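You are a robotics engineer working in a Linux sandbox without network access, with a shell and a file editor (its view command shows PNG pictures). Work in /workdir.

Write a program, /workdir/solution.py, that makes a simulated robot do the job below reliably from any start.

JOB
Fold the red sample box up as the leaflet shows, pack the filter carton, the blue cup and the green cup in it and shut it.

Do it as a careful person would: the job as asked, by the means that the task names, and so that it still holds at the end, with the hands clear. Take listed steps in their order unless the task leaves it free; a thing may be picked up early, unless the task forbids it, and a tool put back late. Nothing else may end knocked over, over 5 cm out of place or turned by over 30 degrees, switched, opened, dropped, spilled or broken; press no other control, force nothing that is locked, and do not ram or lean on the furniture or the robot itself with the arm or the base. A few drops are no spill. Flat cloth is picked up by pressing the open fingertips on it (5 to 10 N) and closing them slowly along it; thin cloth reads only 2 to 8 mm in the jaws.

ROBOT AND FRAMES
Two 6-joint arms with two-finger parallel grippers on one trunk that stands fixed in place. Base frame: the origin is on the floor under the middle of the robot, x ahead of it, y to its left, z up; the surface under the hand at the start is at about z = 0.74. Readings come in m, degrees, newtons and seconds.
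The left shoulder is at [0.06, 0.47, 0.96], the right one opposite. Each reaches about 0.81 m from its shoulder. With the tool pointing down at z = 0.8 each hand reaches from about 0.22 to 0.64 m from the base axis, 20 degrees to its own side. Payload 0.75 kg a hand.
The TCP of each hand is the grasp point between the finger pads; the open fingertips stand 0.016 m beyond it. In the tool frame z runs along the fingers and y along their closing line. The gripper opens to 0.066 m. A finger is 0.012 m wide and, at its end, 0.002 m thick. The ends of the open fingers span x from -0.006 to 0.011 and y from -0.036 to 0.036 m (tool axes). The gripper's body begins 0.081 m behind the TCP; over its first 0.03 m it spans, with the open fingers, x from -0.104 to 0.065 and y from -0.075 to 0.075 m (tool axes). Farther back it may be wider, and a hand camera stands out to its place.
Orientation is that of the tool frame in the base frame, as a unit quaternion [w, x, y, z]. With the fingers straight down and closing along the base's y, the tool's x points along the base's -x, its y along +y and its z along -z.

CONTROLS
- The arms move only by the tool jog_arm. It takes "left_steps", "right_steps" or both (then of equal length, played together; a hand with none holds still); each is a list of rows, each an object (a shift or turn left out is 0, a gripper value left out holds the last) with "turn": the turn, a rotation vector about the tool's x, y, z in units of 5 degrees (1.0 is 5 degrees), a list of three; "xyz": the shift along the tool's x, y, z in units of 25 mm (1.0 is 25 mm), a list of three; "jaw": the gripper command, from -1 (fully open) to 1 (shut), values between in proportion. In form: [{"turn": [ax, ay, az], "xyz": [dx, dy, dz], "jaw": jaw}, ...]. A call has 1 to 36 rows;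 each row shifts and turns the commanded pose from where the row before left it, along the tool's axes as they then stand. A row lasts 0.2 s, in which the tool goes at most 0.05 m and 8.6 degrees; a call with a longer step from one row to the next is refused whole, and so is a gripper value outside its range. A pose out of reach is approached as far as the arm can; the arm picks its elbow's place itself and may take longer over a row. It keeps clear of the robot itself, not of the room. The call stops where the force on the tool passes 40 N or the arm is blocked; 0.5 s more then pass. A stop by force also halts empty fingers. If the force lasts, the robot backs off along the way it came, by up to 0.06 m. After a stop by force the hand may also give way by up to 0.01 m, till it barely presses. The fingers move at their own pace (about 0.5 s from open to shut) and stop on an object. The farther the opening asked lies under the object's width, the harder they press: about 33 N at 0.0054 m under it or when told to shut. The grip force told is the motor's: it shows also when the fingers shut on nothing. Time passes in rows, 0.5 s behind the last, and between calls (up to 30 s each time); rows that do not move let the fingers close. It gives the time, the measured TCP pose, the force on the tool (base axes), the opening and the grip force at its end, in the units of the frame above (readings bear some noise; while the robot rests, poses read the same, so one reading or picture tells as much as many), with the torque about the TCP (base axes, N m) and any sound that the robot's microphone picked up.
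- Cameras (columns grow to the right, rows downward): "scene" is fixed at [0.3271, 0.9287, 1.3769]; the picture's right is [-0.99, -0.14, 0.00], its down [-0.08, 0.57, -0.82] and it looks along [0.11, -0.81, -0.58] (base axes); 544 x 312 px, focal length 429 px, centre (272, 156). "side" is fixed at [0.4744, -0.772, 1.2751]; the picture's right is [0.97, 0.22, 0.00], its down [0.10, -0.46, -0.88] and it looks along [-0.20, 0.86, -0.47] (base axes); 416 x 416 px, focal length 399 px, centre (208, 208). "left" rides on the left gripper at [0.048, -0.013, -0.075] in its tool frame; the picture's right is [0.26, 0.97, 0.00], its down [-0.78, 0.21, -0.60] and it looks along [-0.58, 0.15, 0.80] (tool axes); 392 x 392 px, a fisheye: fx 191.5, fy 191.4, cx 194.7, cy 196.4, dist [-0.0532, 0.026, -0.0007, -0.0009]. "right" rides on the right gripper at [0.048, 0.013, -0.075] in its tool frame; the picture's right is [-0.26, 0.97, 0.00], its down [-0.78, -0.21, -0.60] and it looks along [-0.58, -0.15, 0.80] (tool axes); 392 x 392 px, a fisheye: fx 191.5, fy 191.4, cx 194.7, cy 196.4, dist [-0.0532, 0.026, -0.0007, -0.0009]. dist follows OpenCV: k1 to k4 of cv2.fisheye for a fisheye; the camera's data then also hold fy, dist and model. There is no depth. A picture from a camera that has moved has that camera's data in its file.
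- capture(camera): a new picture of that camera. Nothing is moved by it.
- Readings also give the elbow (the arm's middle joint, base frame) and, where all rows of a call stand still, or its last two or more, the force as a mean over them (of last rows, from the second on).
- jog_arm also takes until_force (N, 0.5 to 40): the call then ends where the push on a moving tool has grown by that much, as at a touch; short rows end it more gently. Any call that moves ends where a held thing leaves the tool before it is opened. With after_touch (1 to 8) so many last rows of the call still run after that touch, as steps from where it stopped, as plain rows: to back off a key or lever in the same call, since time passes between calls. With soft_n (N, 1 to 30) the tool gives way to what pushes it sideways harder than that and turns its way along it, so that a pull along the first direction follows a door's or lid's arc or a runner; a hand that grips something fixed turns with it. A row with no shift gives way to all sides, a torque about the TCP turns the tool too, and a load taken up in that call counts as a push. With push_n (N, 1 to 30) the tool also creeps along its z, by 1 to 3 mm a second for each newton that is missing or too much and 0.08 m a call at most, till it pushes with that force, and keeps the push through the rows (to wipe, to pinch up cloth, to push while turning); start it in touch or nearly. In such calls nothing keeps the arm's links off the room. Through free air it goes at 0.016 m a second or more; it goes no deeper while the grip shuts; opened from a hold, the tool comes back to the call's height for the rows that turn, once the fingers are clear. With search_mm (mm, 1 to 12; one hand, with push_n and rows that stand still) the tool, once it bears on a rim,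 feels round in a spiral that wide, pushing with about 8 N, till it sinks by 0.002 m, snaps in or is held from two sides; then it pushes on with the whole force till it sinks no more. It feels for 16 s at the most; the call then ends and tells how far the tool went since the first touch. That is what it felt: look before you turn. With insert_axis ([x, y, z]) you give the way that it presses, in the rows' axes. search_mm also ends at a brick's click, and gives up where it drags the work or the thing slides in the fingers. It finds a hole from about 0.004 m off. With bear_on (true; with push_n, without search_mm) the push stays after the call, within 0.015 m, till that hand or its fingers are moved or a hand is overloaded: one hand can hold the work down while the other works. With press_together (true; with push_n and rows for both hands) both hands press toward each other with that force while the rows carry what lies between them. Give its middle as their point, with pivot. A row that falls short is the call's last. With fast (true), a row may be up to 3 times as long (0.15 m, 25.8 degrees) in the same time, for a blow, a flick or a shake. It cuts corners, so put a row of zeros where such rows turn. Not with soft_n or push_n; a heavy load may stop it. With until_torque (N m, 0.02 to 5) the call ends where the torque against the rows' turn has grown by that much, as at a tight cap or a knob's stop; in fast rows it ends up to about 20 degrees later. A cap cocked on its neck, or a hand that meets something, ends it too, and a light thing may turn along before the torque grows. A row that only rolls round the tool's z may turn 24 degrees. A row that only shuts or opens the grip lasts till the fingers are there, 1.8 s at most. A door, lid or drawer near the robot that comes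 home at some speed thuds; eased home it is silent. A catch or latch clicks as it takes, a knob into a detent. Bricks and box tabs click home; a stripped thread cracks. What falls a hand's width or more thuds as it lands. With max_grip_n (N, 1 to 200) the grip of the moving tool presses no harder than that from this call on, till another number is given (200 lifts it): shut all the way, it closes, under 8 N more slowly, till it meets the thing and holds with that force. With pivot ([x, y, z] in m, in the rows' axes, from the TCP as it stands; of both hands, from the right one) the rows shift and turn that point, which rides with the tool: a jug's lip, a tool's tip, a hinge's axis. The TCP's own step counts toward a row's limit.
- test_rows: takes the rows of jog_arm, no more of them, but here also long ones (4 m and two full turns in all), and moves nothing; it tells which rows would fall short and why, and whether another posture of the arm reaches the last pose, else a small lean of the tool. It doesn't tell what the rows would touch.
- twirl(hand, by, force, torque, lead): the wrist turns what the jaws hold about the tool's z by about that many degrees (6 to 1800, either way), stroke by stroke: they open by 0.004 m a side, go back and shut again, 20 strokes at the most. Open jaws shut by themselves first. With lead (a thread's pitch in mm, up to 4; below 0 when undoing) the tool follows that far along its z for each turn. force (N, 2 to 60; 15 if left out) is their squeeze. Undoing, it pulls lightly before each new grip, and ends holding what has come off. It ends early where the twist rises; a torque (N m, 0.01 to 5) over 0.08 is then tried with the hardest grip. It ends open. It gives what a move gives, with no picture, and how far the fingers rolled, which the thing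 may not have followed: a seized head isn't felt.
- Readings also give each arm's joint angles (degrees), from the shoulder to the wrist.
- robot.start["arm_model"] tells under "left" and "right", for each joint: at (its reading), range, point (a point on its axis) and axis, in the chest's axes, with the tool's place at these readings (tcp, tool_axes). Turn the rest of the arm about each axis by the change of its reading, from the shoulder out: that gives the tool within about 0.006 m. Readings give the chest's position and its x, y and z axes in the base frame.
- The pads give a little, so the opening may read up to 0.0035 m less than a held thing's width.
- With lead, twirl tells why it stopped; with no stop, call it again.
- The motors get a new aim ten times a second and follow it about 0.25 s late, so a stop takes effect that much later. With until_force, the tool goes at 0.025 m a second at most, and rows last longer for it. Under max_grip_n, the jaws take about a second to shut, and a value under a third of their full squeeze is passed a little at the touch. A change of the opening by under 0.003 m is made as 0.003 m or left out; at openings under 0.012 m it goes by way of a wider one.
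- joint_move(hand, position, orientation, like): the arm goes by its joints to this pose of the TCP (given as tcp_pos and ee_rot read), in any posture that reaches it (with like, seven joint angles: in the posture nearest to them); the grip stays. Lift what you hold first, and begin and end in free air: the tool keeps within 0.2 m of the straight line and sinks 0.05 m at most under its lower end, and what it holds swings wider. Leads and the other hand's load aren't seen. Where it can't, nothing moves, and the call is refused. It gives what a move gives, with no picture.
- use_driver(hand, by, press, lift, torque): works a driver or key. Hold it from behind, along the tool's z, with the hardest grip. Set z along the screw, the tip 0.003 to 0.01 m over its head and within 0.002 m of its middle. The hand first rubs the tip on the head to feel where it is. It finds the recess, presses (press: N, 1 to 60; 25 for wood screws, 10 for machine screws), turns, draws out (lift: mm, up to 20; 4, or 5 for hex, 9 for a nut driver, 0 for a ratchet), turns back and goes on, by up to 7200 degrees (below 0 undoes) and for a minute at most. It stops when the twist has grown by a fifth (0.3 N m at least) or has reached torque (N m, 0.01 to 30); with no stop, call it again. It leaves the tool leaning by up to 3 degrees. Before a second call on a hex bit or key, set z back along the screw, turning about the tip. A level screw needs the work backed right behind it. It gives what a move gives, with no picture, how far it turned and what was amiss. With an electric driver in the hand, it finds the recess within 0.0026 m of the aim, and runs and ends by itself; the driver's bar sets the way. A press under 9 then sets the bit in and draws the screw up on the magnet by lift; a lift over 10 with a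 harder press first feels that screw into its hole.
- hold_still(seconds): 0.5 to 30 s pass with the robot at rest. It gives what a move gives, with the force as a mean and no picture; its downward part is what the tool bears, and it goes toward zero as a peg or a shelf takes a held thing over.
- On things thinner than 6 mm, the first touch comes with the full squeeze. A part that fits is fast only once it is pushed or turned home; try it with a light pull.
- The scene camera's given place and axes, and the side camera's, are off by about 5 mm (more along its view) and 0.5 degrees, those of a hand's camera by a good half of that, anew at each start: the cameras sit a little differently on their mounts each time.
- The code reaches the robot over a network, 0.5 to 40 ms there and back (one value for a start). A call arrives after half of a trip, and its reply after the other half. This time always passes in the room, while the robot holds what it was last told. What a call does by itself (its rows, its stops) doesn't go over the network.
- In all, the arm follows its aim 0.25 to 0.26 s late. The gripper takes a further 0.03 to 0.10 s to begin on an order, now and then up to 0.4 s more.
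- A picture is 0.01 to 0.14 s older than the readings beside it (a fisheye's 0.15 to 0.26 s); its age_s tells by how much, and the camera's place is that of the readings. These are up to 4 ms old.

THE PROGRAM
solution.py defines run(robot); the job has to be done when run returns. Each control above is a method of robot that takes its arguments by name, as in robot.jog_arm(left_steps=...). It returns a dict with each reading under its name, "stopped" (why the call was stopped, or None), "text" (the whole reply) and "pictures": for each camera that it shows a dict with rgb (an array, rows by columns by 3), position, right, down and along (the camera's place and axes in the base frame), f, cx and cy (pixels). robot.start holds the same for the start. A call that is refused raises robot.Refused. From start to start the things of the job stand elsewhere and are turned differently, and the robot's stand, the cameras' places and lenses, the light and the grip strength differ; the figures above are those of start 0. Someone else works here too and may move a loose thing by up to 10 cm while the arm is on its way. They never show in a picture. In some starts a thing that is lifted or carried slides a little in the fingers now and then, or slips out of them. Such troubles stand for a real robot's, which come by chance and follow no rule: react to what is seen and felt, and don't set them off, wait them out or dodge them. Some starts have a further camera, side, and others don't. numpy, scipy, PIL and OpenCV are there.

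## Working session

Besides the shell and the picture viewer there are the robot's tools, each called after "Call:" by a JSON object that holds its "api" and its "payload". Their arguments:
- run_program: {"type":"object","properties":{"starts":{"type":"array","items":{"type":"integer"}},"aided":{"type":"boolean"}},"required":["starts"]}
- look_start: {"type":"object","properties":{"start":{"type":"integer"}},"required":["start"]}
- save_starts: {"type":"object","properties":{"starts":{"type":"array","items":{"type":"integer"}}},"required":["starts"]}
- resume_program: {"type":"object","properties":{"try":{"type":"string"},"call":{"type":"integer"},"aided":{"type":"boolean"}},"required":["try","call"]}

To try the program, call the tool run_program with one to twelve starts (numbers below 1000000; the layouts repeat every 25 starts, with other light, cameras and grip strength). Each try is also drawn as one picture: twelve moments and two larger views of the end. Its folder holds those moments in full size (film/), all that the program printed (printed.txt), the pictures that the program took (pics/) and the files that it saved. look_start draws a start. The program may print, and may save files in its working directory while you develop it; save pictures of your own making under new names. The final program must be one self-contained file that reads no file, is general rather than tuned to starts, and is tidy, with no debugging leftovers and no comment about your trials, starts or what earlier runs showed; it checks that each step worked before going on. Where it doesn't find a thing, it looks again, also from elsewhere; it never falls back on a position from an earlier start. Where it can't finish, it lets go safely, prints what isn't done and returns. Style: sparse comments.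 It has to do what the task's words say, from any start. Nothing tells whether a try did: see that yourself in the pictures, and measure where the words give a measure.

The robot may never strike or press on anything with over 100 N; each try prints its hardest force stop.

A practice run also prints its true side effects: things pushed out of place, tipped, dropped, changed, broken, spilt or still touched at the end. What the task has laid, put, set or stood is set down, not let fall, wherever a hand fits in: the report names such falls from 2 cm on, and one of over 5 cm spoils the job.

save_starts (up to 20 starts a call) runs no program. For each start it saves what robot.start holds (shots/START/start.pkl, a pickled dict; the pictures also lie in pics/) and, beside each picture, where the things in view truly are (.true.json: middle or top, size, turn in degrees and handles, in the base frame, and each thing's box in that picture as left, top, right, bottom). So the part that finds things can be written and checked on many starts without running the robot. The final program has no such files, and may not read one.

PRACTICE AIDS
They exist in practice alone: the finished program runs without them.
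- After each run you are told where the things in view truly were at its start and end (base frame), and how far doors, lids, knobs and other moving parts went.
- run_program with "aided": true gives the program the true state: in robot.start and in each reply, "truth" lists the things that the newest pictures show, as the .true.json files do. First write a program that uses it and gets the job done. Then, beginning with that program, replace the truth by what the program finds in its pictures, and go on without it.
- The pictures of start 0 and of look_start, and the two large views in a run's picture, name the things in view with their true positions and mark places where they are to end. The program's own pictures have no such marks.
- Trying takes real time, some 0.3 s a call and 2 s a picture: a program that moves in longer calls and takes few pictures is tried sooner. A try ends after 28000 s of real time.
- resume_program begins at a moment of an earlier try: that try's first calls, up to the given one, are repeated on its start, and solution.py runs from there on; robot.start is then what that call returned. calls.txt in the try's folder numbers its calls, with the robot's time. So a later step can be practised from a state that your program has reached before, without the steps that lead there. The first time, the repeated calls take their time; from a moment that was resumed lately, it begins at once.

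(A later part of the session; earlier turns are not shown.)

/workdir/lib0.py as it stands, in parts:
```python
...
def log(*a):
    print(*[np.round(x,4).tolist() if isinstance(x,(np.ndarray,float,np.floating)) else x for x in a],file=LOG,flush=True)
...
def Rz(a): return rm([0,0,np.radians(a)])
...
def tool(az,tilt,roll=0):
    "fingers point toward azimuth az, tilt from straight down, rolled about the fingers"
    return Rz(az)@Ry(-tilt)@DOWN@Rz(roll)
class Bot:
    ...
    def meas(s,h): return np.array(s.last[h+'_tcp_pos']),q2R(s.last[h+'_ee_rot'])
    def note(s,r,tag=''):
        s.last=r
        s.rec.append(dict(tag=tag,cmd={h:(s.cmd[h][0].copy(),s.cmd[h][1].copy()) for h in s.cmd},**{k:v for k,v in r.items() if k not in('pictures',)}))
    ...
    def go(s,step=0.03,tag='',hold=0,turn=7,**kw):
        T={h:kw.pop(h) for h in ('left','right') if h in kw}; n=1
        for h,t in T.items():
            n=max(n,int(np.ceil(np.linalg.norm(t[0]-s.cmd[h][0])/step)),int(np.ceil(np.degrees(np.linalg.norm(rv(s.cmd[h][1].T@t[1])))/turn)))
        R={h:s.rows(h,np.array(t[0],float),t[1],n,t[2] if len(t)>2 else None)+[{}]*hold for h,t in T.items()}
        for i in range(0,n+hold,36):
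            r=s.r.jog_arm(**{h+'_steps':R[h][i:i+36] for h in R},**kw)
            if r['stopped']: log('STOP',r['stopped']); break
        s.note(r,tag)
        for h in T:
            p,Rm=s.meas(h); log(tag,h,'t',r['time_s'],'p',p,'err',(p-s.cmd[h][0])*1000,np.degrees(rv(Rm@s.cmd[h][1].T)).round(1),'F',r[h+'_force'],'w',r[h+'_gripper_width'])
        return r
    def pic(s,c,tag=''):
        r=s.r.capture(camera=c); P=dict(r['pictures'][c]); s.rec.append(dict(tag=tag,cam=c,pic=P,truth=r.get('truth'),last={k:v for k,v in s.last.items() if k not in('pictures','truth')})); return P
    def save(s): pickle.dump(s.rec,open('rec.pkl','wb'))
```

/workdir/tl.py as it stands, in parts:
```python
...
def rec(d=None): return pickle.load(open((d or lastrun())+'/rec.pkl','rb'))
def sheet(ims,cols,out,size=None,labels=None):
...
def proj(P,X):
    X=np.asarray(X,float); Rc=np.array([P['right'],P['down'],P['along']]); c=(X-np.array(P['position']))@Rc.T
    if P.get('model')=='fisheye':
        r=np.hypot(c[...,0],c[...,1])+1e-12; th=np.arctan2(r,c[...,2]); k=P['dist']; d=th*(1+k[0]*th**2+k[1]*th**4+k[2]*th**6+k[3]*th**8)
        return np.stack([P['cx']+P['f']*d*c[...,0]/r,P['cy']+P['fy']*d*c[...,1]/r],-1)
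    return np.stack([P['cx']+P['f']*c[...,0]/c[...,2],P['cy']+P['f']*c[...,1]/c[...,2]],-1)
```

View /workdir/v/a.png

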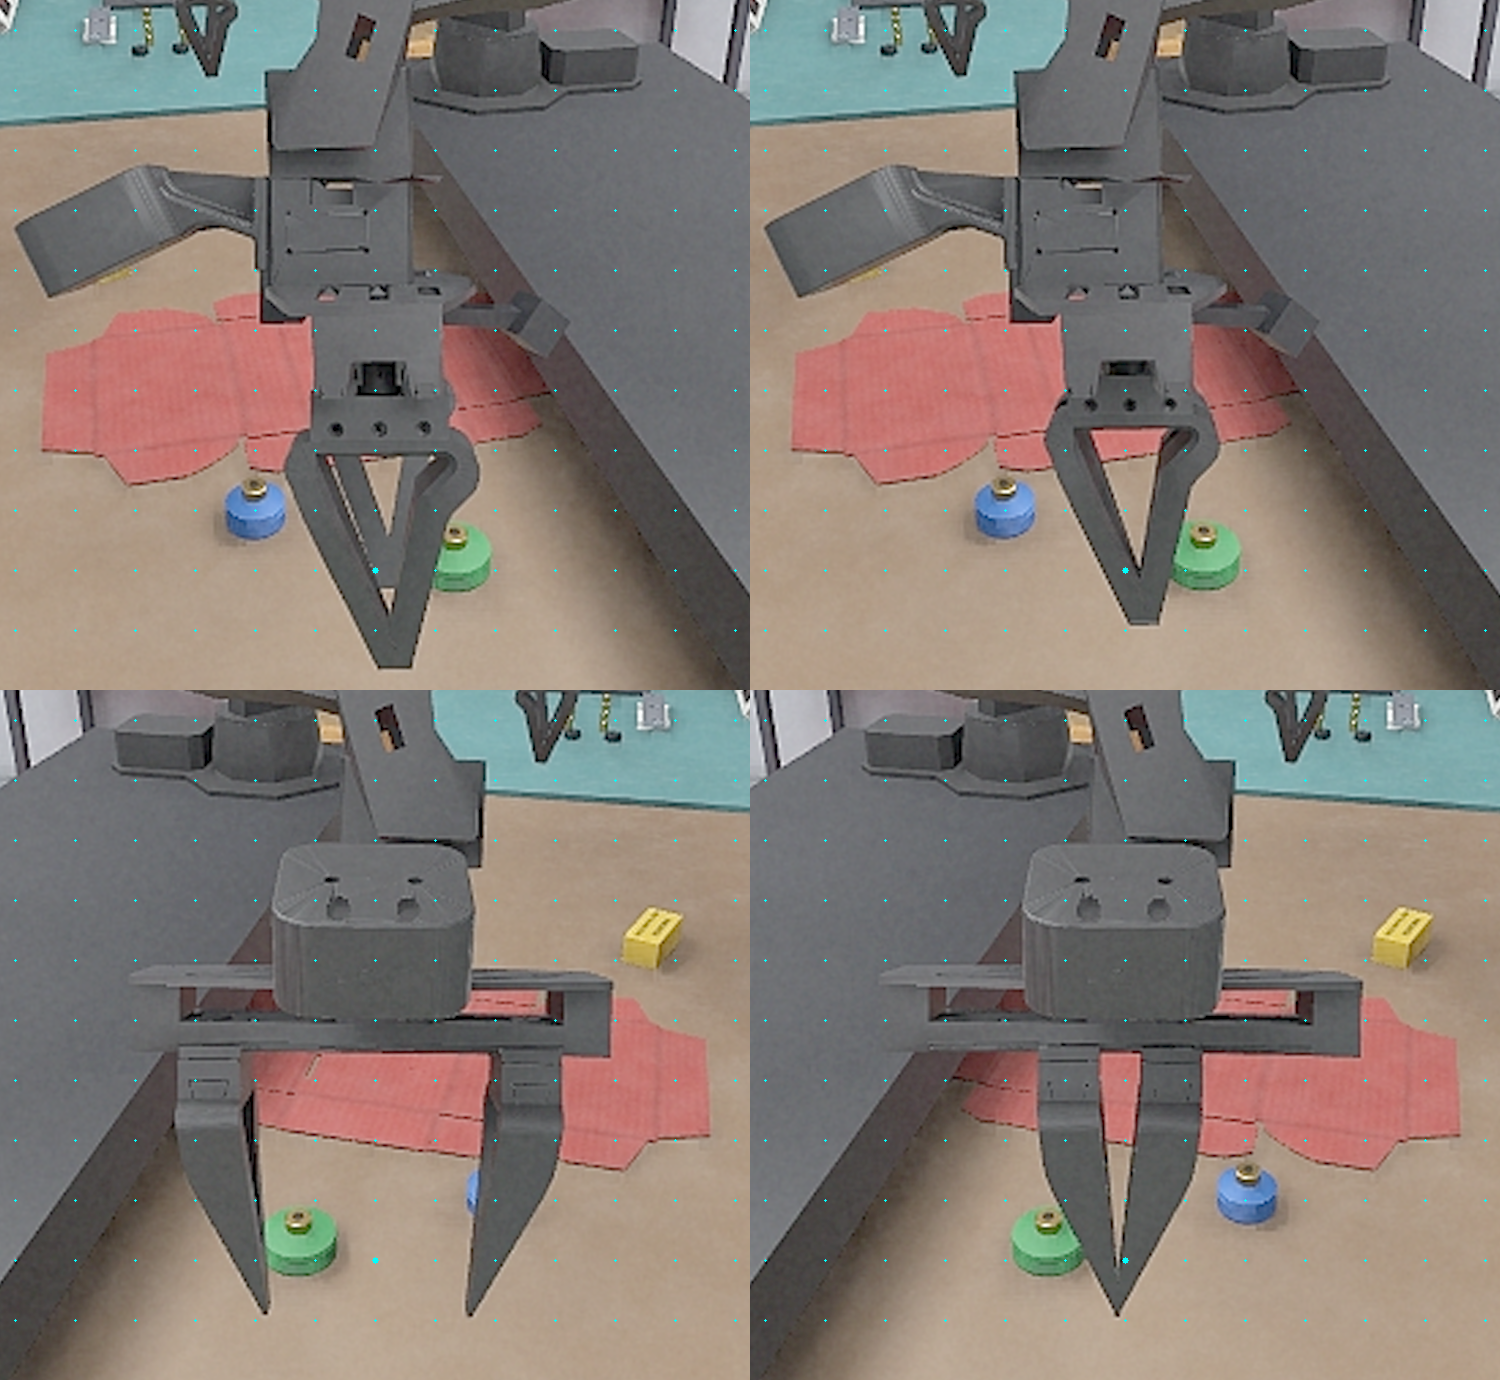

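```bash
cd /workdir
cat >> lib0.py <<'EOF'
def angles(b,cams=('side',),tag=''):
    T={}
    for c in cams:
        b.pic(c,tag)
        for t in (b.rec[-1]['truth'] or []): T[t['name']]=t
    short=lambda n:''.join(w[0] for w in n[15:].split())
    bx=T.get('red sample box',{})
    log('   ANG',tag,{short(n):round(t['now']) for n,t in sorted(T.items()) if 'now' in t and abs(t['now'])>0.5},bx.get('centre'),bx.get('yaw'),bx.get('tilt'))
    return T
def at(p,R,pt,jaw=None): return (np.array(p)-R@np.array(pt),R,jaw)
EOF
cat > e3.py <<'EOF'
def run(robot):
    b=Bot(robot)
    c=np.array([0.388,-0.023,0.74]); B=Rz(5)
    W=lambda x,y,z:c+B@np.array([x,y,z])/1000
    eL=np.array([0,-3,0])/1000; eR=np.array([4,-8,3])/1000
    RR=tool(60,35,0); TC=[0.010,0,0.016]
    RL=tool(-85,50,-90); TL=[0.004,0.035,0.016]
    b.go(right=at(W(0,-30,80)-eR,RR,TC,1),left=at(W(0,165,80)-eL,RL,TL,-1))
    b.go(right=at(W(0,-30,15)-eR,RR,TC,1),left=at(W(0,165,15)-eL,RL,TL,-1))
    for z in (8,2,-4,-10):
        b.go(right=at(W(0,-30,z)-eR,RR,TC,1),left=at(W(0,165,max(z,-4))-eL,RL,TL,-1),tag=f'z{z}')
    angles(b); b.pic('left')
    for y,z in ((150,-3),(143,-3),(137,-2),(134,3),(132,10),(126,20)):
        b.go(left=at(W(0,y,z)-eL,RL,TL,-1),step=0.003,tag=f'y{y}')
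        angles(b); b.pic('left')
    b.save()
EOF
cat lib0.py e3.py > solution.py
cat > show.py <<'EOF'
import sys
from tl import *
# show.py cam[,cam] cols size [crop centre x y z, half-width m] 
import argparse
ap=argparse.ArgumentParser(); ap.add_argument('cams'); ap.add_argument('-c',type=int,default=4); ap.add_argument('-s',type=int,default=392); ap.add_argument('-p',type=float,nargs=4); ap.add_argument('-r'); ap.add_argument('-k',default=':'); ap.add_argument('-t')
a=ap.parse_args()
d=glob.glob(f'/workdir/runs/{a.r}*')[0] if a.r else None
R=[r for r in rec(d) if 'pic' in r and r['cam'] in a.cams.split(',') and (not a.t or any(t in str(r['tag']) for t in a.t.split(',')))]
idx=list(range(len(R))); idx=eval(f'idx[{a.k}]') if ':' in a.k else eval(f'[{a.k}]')
ims=[]
for i in idx:
    P=R[i]['pic']; im=P['rgb']
    if a.p and P.get('model')!='fisheye':
        u=proj(P,a.p[:3]); w=P['f']*a.p[3]/np.linalg.norm(np.array(a.p[:3])-P['position']); f=a.s/(2*w)
        im=cv2.warpAffine(im,np.array([[f,0,a.s/2-f*u[0]],[0,f,a.s*.45-f*u[1]]]),(a.s,int(a.s*.8)),flags=cv2.INTER_CUBIC)
    ims.append((255*(im/255.)**0.8).astype(np.uint8))
h=max(int(a.s*i.shape[0]/i.shape[1]) for i in ims)
sheet(ims,a.c,'/workdir/v/a.png',size=(a.s,h),labels=[f"{i} {R[i]['tag']}" for i in idx])
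EOF
cat > L <<'EOF'
#!/bin/bash
d=$(ls -d /workdir/runs/${2}* | tail -1); grep -E "${1:-.}" $d/log.txt | cut -c1-${W:-220}
EOF
chmod +x L
```

```text
(no output)
```

Call:
{"api": "run_program", "payload": {"starts": [2], "aided": true}}

```text
start 2: the program ran to its end; ended at 14 s after 26 calls; force stops 0; side effects: sample box is still touched; picture: runs/005_start2/film.png
truly, at the start (base frame, m): red sample box middle [0.388, -0.023, 0.741], turned -85.0 degrees; filter carton middle [0.5, 0.246, 0.755], turned 0.0 degrees; red sample box inside top [0.39, -0.023, 0.743], turned -85.0 degrees; blue cup middle [0.348, -0.228, 0.756], turned -110.0 degrees; green cup middle [0.498, -0.216, 0.754], turned 70.0 degrees; red sample box right side middle [0.399, -0.139, 0.741], turned to 0.0 degrees (shut 90.0, open 0.0); red sample box left side middle [0.378, 0.093, 0.741], turned to 0.0 degrees (shut 90.0, open 0.0); red sample box right back ear middle [0.486, -0.131, 0.741], turned to 0.0 degrees (shut 90.0, open 0.0); red sample box left front ear middle [0.289, 0.085, 0.741], turned to -0.0 degrees (shut 90.0, open 0.0); red sample box right front ear middle [0.309, -0.146, 0.741], turned to -0.0 degrees (shut 90.0, open 0.0); red sample box front wall middle [0.3, -0.031, 0.741], turned to -0.0 degrees (shut 90.0, open 0.0); red sample box left back ear middle [0.466, 0.1, 0.741], turned to 0.0 degrees (shut 90.0, open 0.0); red sample box wall top middle [0.272, -0.033, 0.741], turned to -0.0 degrees (shut 90.0, open 0.0); red sample box right lid wing middle [0.572, -0.112, 0.741], turned to 0.0 degrees (shut 90.0, open 0.0); red sample box inner wall middle [0.245, -0.035, 0.741], turned to -0.0 degrees (shut 90.0, open 0.0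); red sample box back wall middle [0.477, -0.015, 0.741], turned to -0.0 degrees (shut 90.0, open 0.0)
truly, at the end (base frame, m): red sample box middle [0.393, -0.02, 0.741], turned -85.0 degrees; filter carton middle [0.5, 0.246, 0.755], turned 0.0 degrees; red sample box inside top [0.395, -0.02, 0.743], turned -85.0 degrees; blue cup middle [0.348, -0.228, 0.756], turned -110.0 degrees; green cup middle [0.498, -0.216, 0.754], turned 70.0 degrees; red sample box left side middle [0.384, 0.096, 0.742], turned to 0.3 degrees (shut 90.0, open 0.0); red sample box right side middle [0.403, -0.136, 0.742], turned to 0.1 degrees (shut 90.0, open 0.0); red sample box back wall middle [0.482, -0.013, 0.741], turned to 0.0 degrees (shut 90.0, open 0.0); red sample box left front ear middle [0.294, 0.088, 0.742], turned to 0.0 degrees (shut 90.0, open 0.0); red sample box front wall middle [0.305, -0.027, 0.742], turned to 0.0 degrees (shut 90.0, open 0.0); red sample box left back ear middle [0.472, 0.103, 0.742], turned to 0.1 degrees (shut 90.0, open 0.0); red sample box right back ear middle [0.491, -0.128, 0.742], turned to 0.0 degrees (shut 90.0, open 0.0); red sample box wall top middle [0.277, -0.029, 0.742], turned to -0.0 degrees (shut 90.0, open 0.0); red sample box right front ear middle [0.313, -0.143, 0.742], turned to -0.0 degrees (shut 90.0, open 0.0); red sample box inner wall middle [0.25, -0.032, 0.742], turned to -0.0 degrees (shut 90.0, open 0.0); red sample box lid middle [0.565, -0.006, 0.742], turned to -0.0 degrees (shut 90.0, open 0.0)
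truly, parts that move: red sample box right side turns from 90 (shut) to 0 (open) degrees: 0 at the start, 0 to 0.1 on the way, 0.1 at the end; red sample box left side turns from 90 (shut) to 0 (open) degrees: 0 at the start, 0 to 0.3 on the way, 0.3 at the end; red sample box right back ear turns from 90 (shut) to 0 (open) degrees: 0 at the start, 0 to 0 on the way, 0 at the end; red sample box left front ear turns from 90 (shut) to 0 (open) degrees: -0 at the start, -0 to -0 on the way, 0 at the end; red sample box right front ear turns from 90 (shut) to 0 (open) degrees: -0 at the start, -0 to -0 on the way, -0 at the end; red sample box front wall turns from 90 (shut) to 0 (open) degrees: -0 at the start, -0 to -0 on the way, 0 at the end; red sample box left back ear turns from 90 (shut) to 0 (open) degrees: 0 at the start, 0 to 0.1 on the way, 0.1 at the end; red sample box wall top turns from 90 (shut) to 0 (open) degrees: -0 at the start, -0 to -0 on the way, -0 at the end
```

```bash
cd /workdir; ./L; python3 show.py side,left -p 0.38 0.05 0.77 0.16 -c 4 -s 380 -k 2:
```

```text
 left t 2.8 p [0.3789, 0.1318, 0.8634] err [0.4034, -2.7189, 6.3038] [-0.4, -0.7, 0.0] F [1.5, -1.9, 4.3] w 0.0659
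 right t 2.8 p [0.3874, -0.0471, 0.8402] err [1.2782, -1.3605, 4.3578] [-0.2, -0.6, -0.0] F [-1.2, -1.5, 5.2] w 0.0
 left t 3.9 p [0.3772, 0.1331, 0.797] err [-1.2966, -1.4189, 4.9038] [-0.2, -0.3, 0.2] F [-5.0, 1.7, 5.2] w 0.0659
 right t 3.9 p [0.3878, -0.0459, 0.7764] err [1.6782, -0.1605, 5.5578] [-0.2, -0.7, 0.4] F [-2.6, -2.6, 4.9] w 0.0
z8 left t 4.6 p [0.3763, 0.1335, 0.7881] err [-2.1966, -1.0189, 3.0038] [-0.2, 0.1, 0.1] F [-6.1, 4.1, 5.3] w 0.0659
z8 right t 4.6 p [0.3872, -0.0461, 0.7689] err [1.0782, -0.3605, 5.0578] [-0.2, -0.5, 0.3] F [-2.6, -3.3, 4.6] w 0.0
z2 left t 5.3 p [0.3768, 0.1334, 0.7817] err [-1.6966, -1.1189, 2.6038] [-0.2, 0.1, 0.1] F [-7.5, 3.9, 5.6] w 0.0659
z2 right t 5.3 p [0.3868, -0.0466, 0.7621] err [0.6782, -0.8605, 4.2578] [-0.3, -0.4, 0.3] F [-3.4, -3.2, 6.3] w 0.0
z-4 left t 6.0 p [0.3771, 0.1337, 0.7763] err [-1.3966, -0.8189, 3.2038] [-0.2, 0.1, 0.3] F [-7.3, 6.2, 7.3] w 0.0659
z-4 right t 6.0 p [0.3875, -0.0457, 0.7594] err [1.3782, 0.0395, 7.5578] [0.0, -0.8, 0.3] F [-4.1, -5.5, 11.3] w 0.0
z-10 left t 6.7 p [0.3773, 0.1336, 0.7762] err [-1.1966, -0.9189, 3.1038] [-0.2, 0.1, 0.3] F [-6.1, 3.1, 5.7] w 0.0659
z-10 right t 6.7 p [0.3892, -0.0435, 0.7594] err [3.0782, 2.2395, 13.5578] [0.7, -1.3, 0.4] F [-6.8, -8.5, 17.2] w 0.0
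   ANG  {} [0.391, -0.02, 0.741] -85.0 0
y150 left t 8.5 p [0.3782, 0.1187, 0.7776] err [-1.604, -0.8759, 3.5038] [-0.5, -0.1, -0.0] F [-6.3, 5.1, 5.2] w 0.0659
   ANG  {} [0.391, -0.02, 0.741] -85.0 0
y143 left t 9.6 p [0.3802, 0.1125, 0.778] err [-0.2141, -0.1026, 3.9038] [-0.4, 0.0, 0.3] F [-8.0, 7.4, 6.6] w 0.0659
   ANG  {} [0.392, -0.019, 0.741] -85.0 0
y137 left t 10.7 p [0.3816, 0.1121, 0.7779] err [0.663, 5.4746, 2.8038] [-0.3, 0.3, 0.9] F [-9.7, 11.2, 7.3] w 0.0659
   ANG  {} [0.392, -0.02, 0.741] -85.0 0
y134 left t 11.7 p [0.3833, 0.1116, 0.7777] err [2.1015, 7.9632, -2.3962] [0.2, 0.8, 1.2] F [-6.9, 9.5, 3.1] w 0.0659
   ANG  {} [0.393, -0.02, 0.741] -85.0 0
y132 left t 12.8 p [0.3836, 0.1114, 0.7776] err [2.2272, 9.7556, -9.4962] [0.6, 1.1, 1.3] F [-0.9, 5.6, -7.3] w 0.0659
   ANG  {} [0.393, -0.02, 0.741] -85.0 0
y126 left t 14.2 p [0.3779, 0.0989, 0.789] err [-3.9957, 3.2327, -8.0962] [0.4, 1.1, 0.3] F [-0.1, 1.5, -7.9] w 0.0659
   ANG  {} [0.393, -0.02, 0.741] -85.0 0
```

View /workdir/v/a.png

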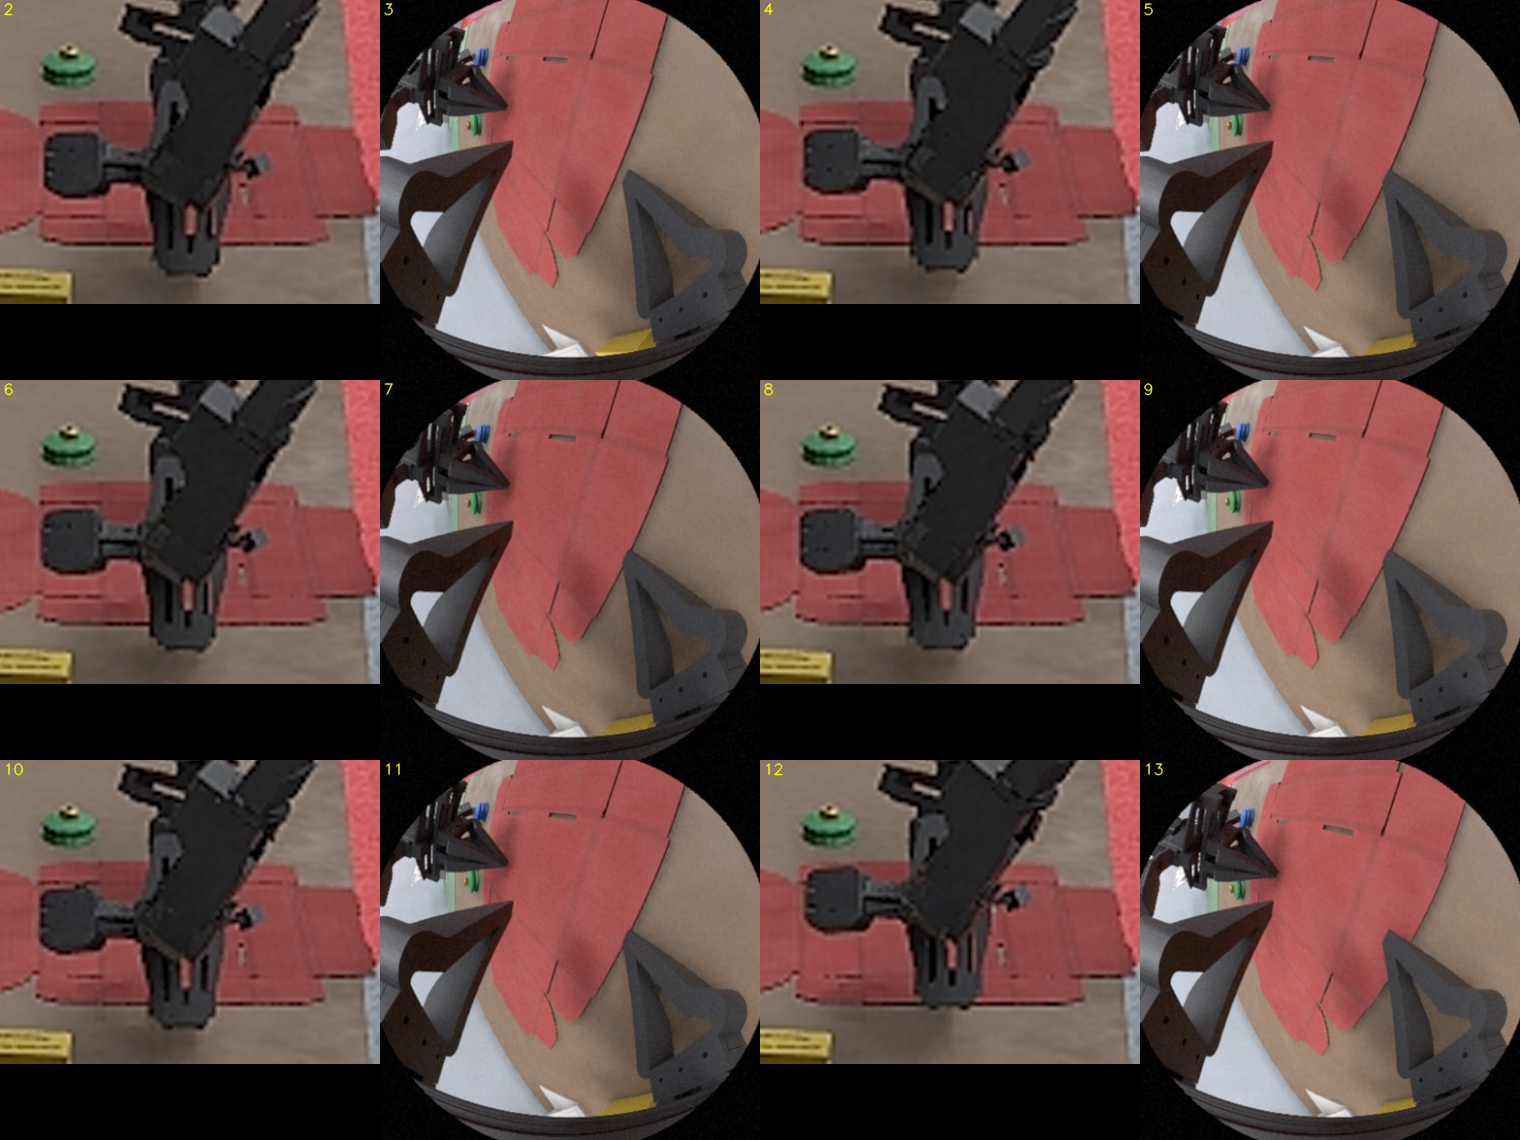

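```bash
cd /workdir; cat >> lib0.py <<'EOF'
def ang(b):
    short=lambda n:''.join(w[0] for w in n[15:].split())
    T={t['name']:t for t in b.last.get('truth') or []}
    return {short(n):t['now'] for n,t in sorted(T.items()) if 'now' in t and abs(t['now'])>0.25},T.get('red sample box',{}).get('centre')
EOF
sed -i 's/    def go(s,step=0.03,tag=.., *hold=0,turn=7,\*\*kw):/    def go(s,step=0.03,tag="",hold=0,turn=7,quiet=False,**kw):/; s/^        for h in T:$/        for h in ([] if quiet else T):/' lib0.py
cat > e3.py <<'EOF'
def run(robot):
    b=Bot(robot)
    c=np.array([0.388,-0.023,0.74]); B=Rz(5)
    W=lambda x,y,z:c+B@np.array([x,y,z])/1000
    eL=np.array([0,-3,0])/1000; eR=np.array([4,-8,3])/1000
    RR=tool(60,25,0); TC=[0.010,0,0.016]; TL=[0.004,0.035,0.016]
    b.go(right=at(W(0,-50,80)-eR,RR,TC,1),left=at(W(0,165,80)-eL,tool(-85,55,-90),TL,-1),quiet=1)
    b.go(right=at(W(0,-50,15)-eR,RR,TC,1),quiet=1)
    b.go(right=at(W(-2,-53,-10)-eR,RR,TC,1),step=0.005)
    def L(y,z,**k):
        b.go(left=at(W(0,y,z)-eL,RL,TL,-1),quiet=1,**k); p,R=b.meas('left'); t=B.T@(p+R@TL+eL-c)*1000
        log((y,z),t.round(1),b.last['left_force'],*ang(b))
        return ang(b)[0].get('ls',0)
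    for tilt,push in ((58,137),(45,137),(30,137),(58,130)):
        RL=tool(-85,tilt,-90); log('tilt',tilt)
        L(160,20); L(160,-10,step=0.005); L(145,-10,step=0.004); L(push,-10,step=0.004)
        for z in (0,5,8,11,14,18): a=L(push-max(z-5,0)*.4,z,step=0.003)
        b.pic('left')
        if a>5: break
        L(130,30)
    b.save()
EOF
cat lib0.py e3.py > solution.py
```

```text
(no output)
```

Call:
{"api": "run_program", "payload": {"starts": [2], "aided": true}}

```text
start 2: the program ran to its end; ended at 54 s after 51 calls; force stops 1, the hardest at 40 N; side effects: sample box is still touched; picture: runs/006_start2/film.png
truly, at the start (base frame, m): red sample box middle [0.388, -0.023, 0.741], turned -85.0 degrees; filter carton middle [0.5, 0.246, 0.755], turned 0.0 degrees; red sample box inside top [0.39, -0.023, 0.743], turned -85.0 degrees; blue cup middle [0.348, -0.228, 0.756], turned -110.0 degrees; green cup middle [0.498, -0.216, 0.754], turned 70.0 degrees; red sample box right side middle [0.399, -0.139, 0.741], turned to 0.0 degrees (shut 90.0, open 0.0); red sample box left side middle [0.378, 0.093, 0.741], turned to 0.0 degrees (shut 90.0, open 0.0); red sample box right back ear middle [0.486, -0.131, 0.741], turned to 0.0 degrees (shut 90.0, open 0.0); red sample box left front ear middle [0.289, 0.085, 0.741], turned to -0.0 degrees (shut 90.0, open 0.0); red sample box right front ear middle [0.309, -0.146, 0.741], turned to -0.0 degrees (shut 90.0, open 0.0); red sample box front wall middle [0.3, -0.031, 0.741], turned to -0.0 degrees (shut 90.0, open 0.0); red sample box left back ear middle [0.466, 0.1, 0.741], turned to 0.0 degrees (shut 90.0, open 0.0); red sample box wall top middle [0.272, -0.033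, 0.741], turned to -0.0 degrees (shut 90.0, open 0.0); red sample box right lid wing middle [0.572, -0.112, 0.741], turned to 0.0 degrees (shut 90.0, open 0.0); red sample box inner wall middle [0.245, -0.035, 0.741], turned to -0.0 degrees (shut 90.0, open 0.0); red sample box back wall middle [0.477, -0.015, 0.741], turned to -0.0 degrees (shut 90.0, open 0.0)
truly, at the end (base frame, m): red sample box middle [0.391, -0.021, 0.741], turned -85.0 degrees; filter carton middle [0.5, 0.246, 0.755], turned 0.0 degrees; red sample box inside top [0.392, -0.021, 0.743], turned -85.0 degrees; blue cup middle [0.348, -0.228, 0.756], turned -110.0 degrees; green cup middle [0.498, -0.216, 0.754], turned 70.0 degrees; red sample box right side middle [0.401, -0.137, 0.742], turned to 0.0 degrees (shut 90.0, open 0.0); red sample box left side middle [0.381, 0.095, 0.742], turned to 0.0 degrees (shut 90.0, open 0.0); red sample box back wall middle [0.479, -0.013, 0.742], turned to 0.0 degrees (shut 90.0, open 0.0); red sample box front wall middle [0.302, -0.028, 0.742], turned to 0.0 degrees (shut 90.0, open 0.0); red sample box right back ear middle [0.489, -0.129, 0.742], turned to 0.0 degrees (shut 90.0, open 0.0); red sample box left back ear middle [0.469, 0.102, 0.742], turned to 0.1 degrees (shut 90.0, open 0.0); red sample box right front ear middle [0.311, -0.144, 0.742], turned to -0.0 degrees (shut 90.0, open 0.0); red sample box left front ear middle [0.291, 0.087, 0.742], turned to -0.0 degrees (shut 90.0, open 0.0); red sample box wall top middle [0.274, -0.031, 0.742], turned to -0.0 degrees (shut 90.0, open 0.0); red sample box inner wall middle [0.247, -0.033, 0.742], turned to -0.0 degrees (shut 90.0, open 0.0); red sample box lid middle [0.562, -0.006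, 0.742], turned to -0.0 degrees (shut 90.0, open 0.0)
truly, parts that move: red sample box right side turns from 90 (shut) to 0 (open) degrees: 0 at the start, 0 to 0 on the way, 0 at the end; red sample box left side turns from 90 (shut) to 0 (open) degrees: 0 at the start, 0 to 0 on the way, 0 at the end; red sample box right back ear turns from 90 (shut) to 0 (open) degrees: 0 at the start, 0 to 0 on the way, 0 at the end; red sample box left front ear turns from 90 (shut) to 0 (open) degrees: -0 at the start, -0 to -0 on the way, -0 at the end; red sample box right front ear turns from 90 (shut) to 0 (open) degrees: -0 at the start, -0 to -0 on the way, -0 at the end; red sample box front wall turns from 90 (shut) to 0 (open) degrees: -0 at the start, -0 to -0 on the way, 0 at the end; red sample box left back ear turns from 90 (shut) to 0 (open) degrees: 0 at the start, 0 to 0.1 on the way, 0.1 at the end; red sample box wall top turns from 90 (shut) to 0 (open) degrees: -0 at the start, -0 to -0 on the way, -0 at the end
```

```bash
cd /workdir; ./L
```

```text
 right t 5.4 p [0.3931, -0.0614, 0.7594] err [5.3225, 4.5797, 13.6729] [0.9, -1.4, 0.1] F [0.1, -0.4, 13.9] w 0.0
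tilt 58
(160, 20) [-3.8, 159.2, 23.3] [-6.6, 2.3, 4.8] {} [0.39, -0.021, 0.741]
(160, -10) [-0.8, 157.8, -1.3] [-12.4, 13.0, 19.0] {} [0.39, -0.021, 0.741]
STOP stopped in row 4 (left hand): the force on the tool passed its limit at 40 N (the readings are from after the stop); the commanded pose is now the measured one
(145, -10) [2.1, 155.2, -0.9] [-0.2, -0.1, 1.8] {} [0.39, -0.021, 0.741]
(137, -10) [0.8, 148.9, 0.4] [-6.0, 4.9, 4.7] {} [0.391, -0.021, 0.741]
(137.0, 0) [0.6, 149.5, 1.5] [3.6, -1.8, -9.8] {} [0.391, -0.021, 0.741]
(137.0, 5) [1.7, 148.2, 7.6] [6.4, -3.6, -10.2] {} [0.391, -0.021, 0.741]
(135.8, 8) [2.1, 148.3, 10.1] [5.3, -2.7, -9.6] {} [0.391, -0.021, 0.741]
(134.6, 11) [2.1, 146.8, 13.1] [7.0, -3.3, -10.0] {} [0.391, -0.021, 0.741]
(133.4, 14) [1.9, 145.8, 16.7] [6.8, -3.5, -9.4] {} [0.391, -0.021, 0.741]
(131.8, 18) [1.1, 144.5, 19.6] [3.6, -3.0, -9.9] {} [0.391, -0.021, 0.741]
(130, 30) [2.6, 142.6, 32.7] [6.4, -3.4, -9.6] {} [0.391, -0.021, 0.741]
tilt 45
(160, 20) [-3.0, 174.1, 20.8] [1.1, 0.0, -8.9] {} [0.391, -0.021, 0.741]
(160, -10) [-0.2, 171.7, 0.5] [-6.9, 4.9, 5.3] {} [0.391, -0.021, 0.741]
(145, -10) [0.7, 156.8, 1.4] [-6.4, 5.1, 5.1] {} [0.391, -0.021, 0.741]
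(137, -10) [1.7, 149.7, 0.9] [-6.6, 6.7, 4.9] {} [0.391, -0.021, 0.741]
(137.0, 0) [-1.2, 151.3, 0.3] [2.4, -1.3, -8.8] {} [0.391, -0.021, 0.741]
(137.0, 5) [-0.7, 150.6, 6.5] [2.9, -2.0, -8.8] {} [0.391, -0.021, 0.741]
(135.8, 8) [-0.6, 150.6, 8.8] [2.9, -1.2, -9.0] {} [0.391, -0.021, 0.741]
(134.6, 11) [-1.8, 149.8, 10.4] [-0.6, 1.1, -7.9] {} [0.391, -0.021, 0.741]
(133.4, 14) [-1.8, 149.1, 12.8] [-0.5, 0.6, -8.1] {} [0.391, -0.021, 0.741]
(131.8, 18) [-1.6, 147.3, 17.2] [-0.6, 1.9, -8.0] {} [0.391, -0.021, 0.741]
(130, 30) [-0.1, 145.6, 28.4] [0.0, 0.5, -8.3] {} [0.391, -0.021, 0.741]
tilt 30
(160, 20) [-1.9, 175.7, 19.7] [-0.6, 1.0, -7.2] {} [0.391, -0.021, 0.741]
(160, -10) [0.3, 172.2, 0.1] [-5.8, 6.0, 4.9] {} [0.391, -0.021, 0.741]
(145, -10) [0.5, 157.8, 0.6] [-6.7, 6.3, 4.4] {} [0.391, -0.021, 0.741]
(137, -10) [2.0, 150.3, 0.5] [-7.0, 6.0, 4.5] {} [0.391, -0.021, 0.741]
(137.0, 0) [0.1, 151.4, 0.6] [2.0, -2.0, -7.2] {} [0.391, -0.021, 0.741]
(137.0, 5) [-0.2, 151.8, 4.8] [2.5, -2.5, -8.6] {} [0.391, -0.021, 0.741]
(135.8, 8) [-0.5, 151.9, 5.8] [-0.9, 0.3, -8.4] {} [0.391, -0.021, 0.741]
(134.6, 11) [-0.5, 150.6, 9.4] [-0.1, 0.4, -7.6] {} [0.391, -0.021, 0.741]
(133.4, 14) [-0.7, 149.5, 12.8] [1.0, -1.0, -7.4] {} [0.391, -0.021, 0.741]
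(131.8, 18) [-0.3, 148.0, 16.1] [-0.2, 0.1, -7.9] {} [0.391, -0.021, 0.741]
(130, 30) [0.6, 145.9, 27.7] [-0.4, 0.2, -8.2] {} [0.391, -0.021, 0.741]
tilt 58
(160, 20) [6.5, 168.9, 33.9] [2.7, -0.9, 3.6] {} [0.391, -0.021, 0.741]
(160, -10) [1.3, 170.6, 1.1] [-5.8, 3.1, 6.1] {} [0.391, -0.021, 0.741]
(145, -10) [1.8, 156.5, 2.1] [-5.9, 4.4, 6.1] {} [0.391, -0.021, 0.741]
(130, -10) [2.1, 140.6, 1.9] [-6.4, 5.6, 6.0] {} [0.391, -0.021, 0.741]
(130.0, 0) [1.1, 141.3, 3.0] [5.7, -3.4, -10.5] {} [0.391, -0.021, 0.741]
(130.0, 5) [1.7, 140.6, 8.1] [6.6, -3.7, -10.4] {} [0.391, -0.021, 0.741]
(128.8, 8) [2.2, 140.7, 10.8] [5.3, -1.9, -9.3] {} [0.391, -0.021, 0.741]
(127.6, 11) [1.4, 139.3, 12.9] [4.1, -1.9, -8.8] {} [0.391, -0.021, 0.741]
(126.4, 14) [1.4, 138.5, 15.8] [5.2, -2.2, -9.6] {} [0.391, -0.021, 0.741]
(124.8, 18) [0.6, 137.1, 19.7] [2.7, -1.4, -8.9] {} [0.391, -0.021, 0.741]
(130, 30) [2.1, 139.6, 34.3] [7.8, -5.1, -9.5] {} [0.391, -0.021, 0.741]
```

```bash
cd /workdir
cat > kin.py <<'EOF'
import numpy as np
from scipy.spatial.transform import Rotation as Rot
def rz(a): c,s=np.cos(a),np.sin(a); return np.array([[c,-s,0],[s,c,0],[0,0,1.]])
def ry(a): c,s=np.cos(a),np.sin(a); return np.array([[c,0,s],[0,1.,0],[-s,0,c]])
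UP,FORE,HAND,KINK=0.30594,0.3,0.1997,np.arctan2(0.06,0.3)
def sh(h): return np.array([0.06,0.47 if h=='left' else -0.47,0.96])
def fk(h,q):
    A=rz(q[0]); e=sh(h)+A@ry(q[1]+KINK)[:,2]*UP; F=A@ry(q[1]+q[2]); w=e+F[:,2]*FORE
    R=F@rz(q[3])@ry(q[4])@rz(q[5]); return w+R[:,2]*HAND,R
def ik(h,p,R,near=None):
    d=p-R[:,2]*HAND-sh(h); az=np.arctan2(d[1],d[0]); L=np.linalg.norm(d)
    c=np.clip((L*L-UP*UP-FORE*FORE)/(2*UP*FORE),-1,1); el=np.arccos(c)
    a=np.arctan2(np.hypot(d[0],d[1]),d[2])-np.arctan2(FORE*np.sin(el),UP+FORE*c)
    M=(rz(az)@ry(a+el)).T@R; b=np.arccos(np.clip(M[2,2],-1,1)); r1=np.arctan2(M[1,2],M[0,2]); r2=np.arctan2(M[2,1],-M[2,0])
    q=np.array([az,a-KINK,el+KINK,r1,b,r2]); wrap=lambda x:(x+np.pi)%(2*np.pi)-np.pi
    if abs(wrap(r1-(0 if near is None else near[3])))>np.pi/2: q[3:]=wrap(r1+np.pi),-b,wrap(r2+np.pi)
    return q
EOF
cat > t3.py <<'EOF'
from tl import *; from kin import *
q2R=lambda q:Rot.from_quat([q[1],q[2],q[3],q[0]]).as_matrix()
R=[r for r in rec('runs/003_start2') if 'cmd' in r]
np.set_printoptions(suppress=True,linewidth=200)
for h in ('left',):
    prev=None
    for r in R[:16]:
        qc=ik(h,*r['cmd'][h]); qm=ik(h,np.array(r[h+'_tcp_pos']),q2R(r[h+'_ee_rot']))
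        if prev is not None: print(np.degrees(qm).round(1),r[h+'_joint angles'],'d',np.degrees(qc-prev).round(0),'e',np.degrees(qm-qc).round(2))
        prev=qc
h='right'; r=R[-4]; print(np.degrees(ik(h,np.array(r[h+'_tcp_pos']),q2R(r[h+'_ee_rot']))).round(1),r[h+'_joint angles'])
EOF
python3 t3.py
```

```text
[-54.6  33.4  61.3   0.2  85.5   0. ] [54.6, 33.5, 0.0, 61.2, -0.1, 85.5, -0.1] d [ -1.  10.  -0.  -0. -11.  54.] e [-0.11 -0.53  0.33  0.15  0.41 -0.5 ]
[-54.6  33.3  61.4   0.1  85.3   0.1] [54.6, 33.5, 0.0, 61.1, -0.1, 85.5, -0.1] d [0. 0. 0. 0. 0. 0.] e [-0.09 -0.61  0.44  0.1   0.22 -0.49]
[-49.   36.   66.2  -1.1  67.3   6.2] [49.0, 36.1, 0.0, 66.0, 1.0, 67.4, -6.2] d [  5.   3.   6.  -1. -18.   6.] e [ 0.05 -0.55 -0.53  0.02  0.5  -0.09]
[-49.   36.3  66.6  -1.1  67.  -43.6] [49.0, 36.4, 0.0, 66.4, 1.2, 67.1, 43.5] d [  0.   0.   0.   0.   0. -50.] e [-0.01 -0.21 -0.18  0.01  0.24  0.05]
[-49.   36.4  66.5  -1.3  67.   56.2] [49.0, 36.5, 0.0, 66.3, 1.3, 67.0, -56.2] d [  0.   0.   0.   0.   0. 100.] e [ 0.02 -0.12 -0.24 -0.14  0.15 -0.17]
[-43.8  25.9 102.6 -14.7  23.5  23.6] [43.8, 26.0, 0.0, 102.4, 14.5, 23.5, -23.3] d [  5. -12.  36. -13. -43. -33.] e [-0.21  0.99 -0.29 -0.29  0.08  0.36]
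[-41.1  28.   97.  -16.4  26.8 -62.9] [41.1, 28.1, 0.0, 96.9, 16.4, 26.8, 63.0] d [  3.   3.  -6.  -1.   3. -87.] e [-0.17 -0.27  0.08 -0.58  0.31  0.54]
[-40.9  28.1  96.9 -16.4  26.3  26.4] [41.0, 28.2, 0.0, 96.7, 16.2, 26.5, -26.3] d [ 0.  0.  0.  0.  0. 90.] e [-0.04 -0.21  0.02 -0.49 -0.17 -0.13]
[-41.   28.2  96.7 -15.8  26.9 116.1] [41.0, 28.2, 0.0, 96.7, 15.9, 26.8, -116.2] d [ 0.  0.  0.  0.  0. 90.] e [-0.06 -0.12 -0.21  0.05  0.41 -0.47]
[-49.1  39.9  89.4 -35.4   7.4 129.3] [49.1, 40.0, 0.0, 89.3, 35.1, 7.4, -129.1] d [ -8.  12.  -7. -21. -19.  15.] e [-0.17  0.   -0.11  1.6   0.19 -1.74]
[-48.9  39.9  89.2 -38.4   7.6  42.4] [48.9, 40.0, 0.0, 89.1, 37.5, 7.7, -41.5] d [  0.   0.   0.   0.   0. -90.] e [-0.02  0.06 -0.31 -1.41  0.47  1.36]
[-41.   19.2 110.1 -24.5  40.1  66.3] [41.1, 19.3, 0.0, 110.0, 24.3, 40.2, -66.1] d [  8. -22.  21.  13.  33.  25.] e [-0.08  1.   -0.62 -0.89  0.01  0.53]
[-37.3  38.2  62.8  -0.2  79.   52.7] [37.3, 38.2, 0.0, 62.6, 0.3, 79.1, -52.7] d [  4.  20. -48.  24.  39. -13.] e [ 0.02 -0.33  0.14 -0.25  0.11 -0.01]
[-47.4  35.5  73.6  -0.2  72.  -47.2] [47.4, 35.6, 0.0, 73.5, 0.2, 72.1, 47.2] d [ -10.   -4.   12.    0.   -7. -100.] e [ 0.04  1.37 -0.75 -0.22  0.51  0.23]
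[-51.5  66.4  14.3  14.4  87.1 -50.6] [51.5, 66.1, 0.0, 15.0, -14.3, 86.7, 50.7] d [ -4.  34. -63.  16.  16.  -3.] e [ 0.21 -2.06  2.99 -1.21 -0.42 -0.05]
[ 40.7  19.1 110.4  23.3  39.8 -65.9] [40.7, 19.2, 0.0, 110.3, 23.3, 39.8, -65.9]
```

```bash
cd /workdir; python3 - <<'EOF'
s=open('lib0.py').read()
s=s.replace("if r['stopped']: log('STOP',r['stopped']); break\n        s.note(r,tag)","if r['stopped']: log('STOP',r['stopped']); break\n        s.note(r,tag)\n        if r['stopped'] and 'now the measured' in r['stopped']:\n            for h in T: s.cmd[h]=s.meas(h)")
open('lib0.py','w').write(s)
EOF
cat > e4.py <<'EOF'
def run(robot):
    b=Bot(robot); rng=np.random.default_rng(1)
    for h,sg in (('left',1),('right',-1)):
        o='right' if h=='left' else 'left'
        b.go(**{o:(np.array([0.33,-sg*0.36,1.0]),tool(0,0))},tag='park',quiet=1)
        for p,az,tilt,roll in [([.38,.12,.82],-85,15,-90),([.40,-.05,.82],-55,40,0),([.32,.25,.82],-55,0,0),([.55,.1,.82],-40,40,0)]:
            p=np.array(p)*[1,sg,1]; R=tool(az*sg,tilt,roll*sg)
            b.go(**{h:(p,R)},tag='pose',quiet=1)
            for k in range(8):
                q=p+rng.uniform(-1,1,3)*0.02; p0=b.cmd[h][0]
                for t in (1/3,2/3,1): b.go(**{h:(p0+(q-p0)*t,R)},tag=h,step=0.005,quiet=1)
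    c=np.array([0.388,-0.023,0.74]); B=Rz(5)
    W=lambda x,y,z:c+B@np.array([x,y,z])/1000
    eL=np.array([0,-3,0])/1000; eR=np.array([4,-8,3])/1000
    RR=tool(60,25,0); TC=[0.010,0,0.016]; TL=[0.004,0.034,0.016]
    b.go(right=at(W(0,-50,80)-eR,RR,TC,1),quiet=1)
    b.go(left=at(W(0,185,80)-eL,tool(-85,20,-90),TL,-1),quiet=1)
    b.go(right=at(W(0,-50,15)-eR,RR,TC,1),quiet=1)
    b.go(right=at(W(-2,-53,-8)-eR,RR,TC,1),step=0.005)
    def L(y,z,**k):
        b.go(left=at(W(0,y,z)-eL,RL,TL,-1),quiet=1,**k); p,R=b.meas('left'); t=B.T@(p+R@TL+eL-c)*1000
        log((y,z),t.round(1),b.last['left_force'],*ang(b))
        return t
    for tilt in (20,40):
        RL=tool(-85,tilt,-90); log('tilt',tilt)
        L(190,25); y,z=170,5; t=L(y,z,step=0.005)
        for k in range(12):
            y-=1.5; z-=1.5; t0=t; t=L(y,z)
            if t0[2]-t[2]<0.4: break
        z+=1.0
        for k in range(14):
            y-=2; t0=t; t=L(y,z)
            if t0[1]-t[1]<0.7 and y<145: break
        b.pic('left'); y-=2
        for k in range(8): z+=3; y-=0.7; L(y,z)
        b.pic('left')
        if ang(b)[0].get('ls',0)>5: break
        L(130,30)
    b.save()
EOF
cat lib0.py e4.py > solution.py
```

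```text
(no output)
```

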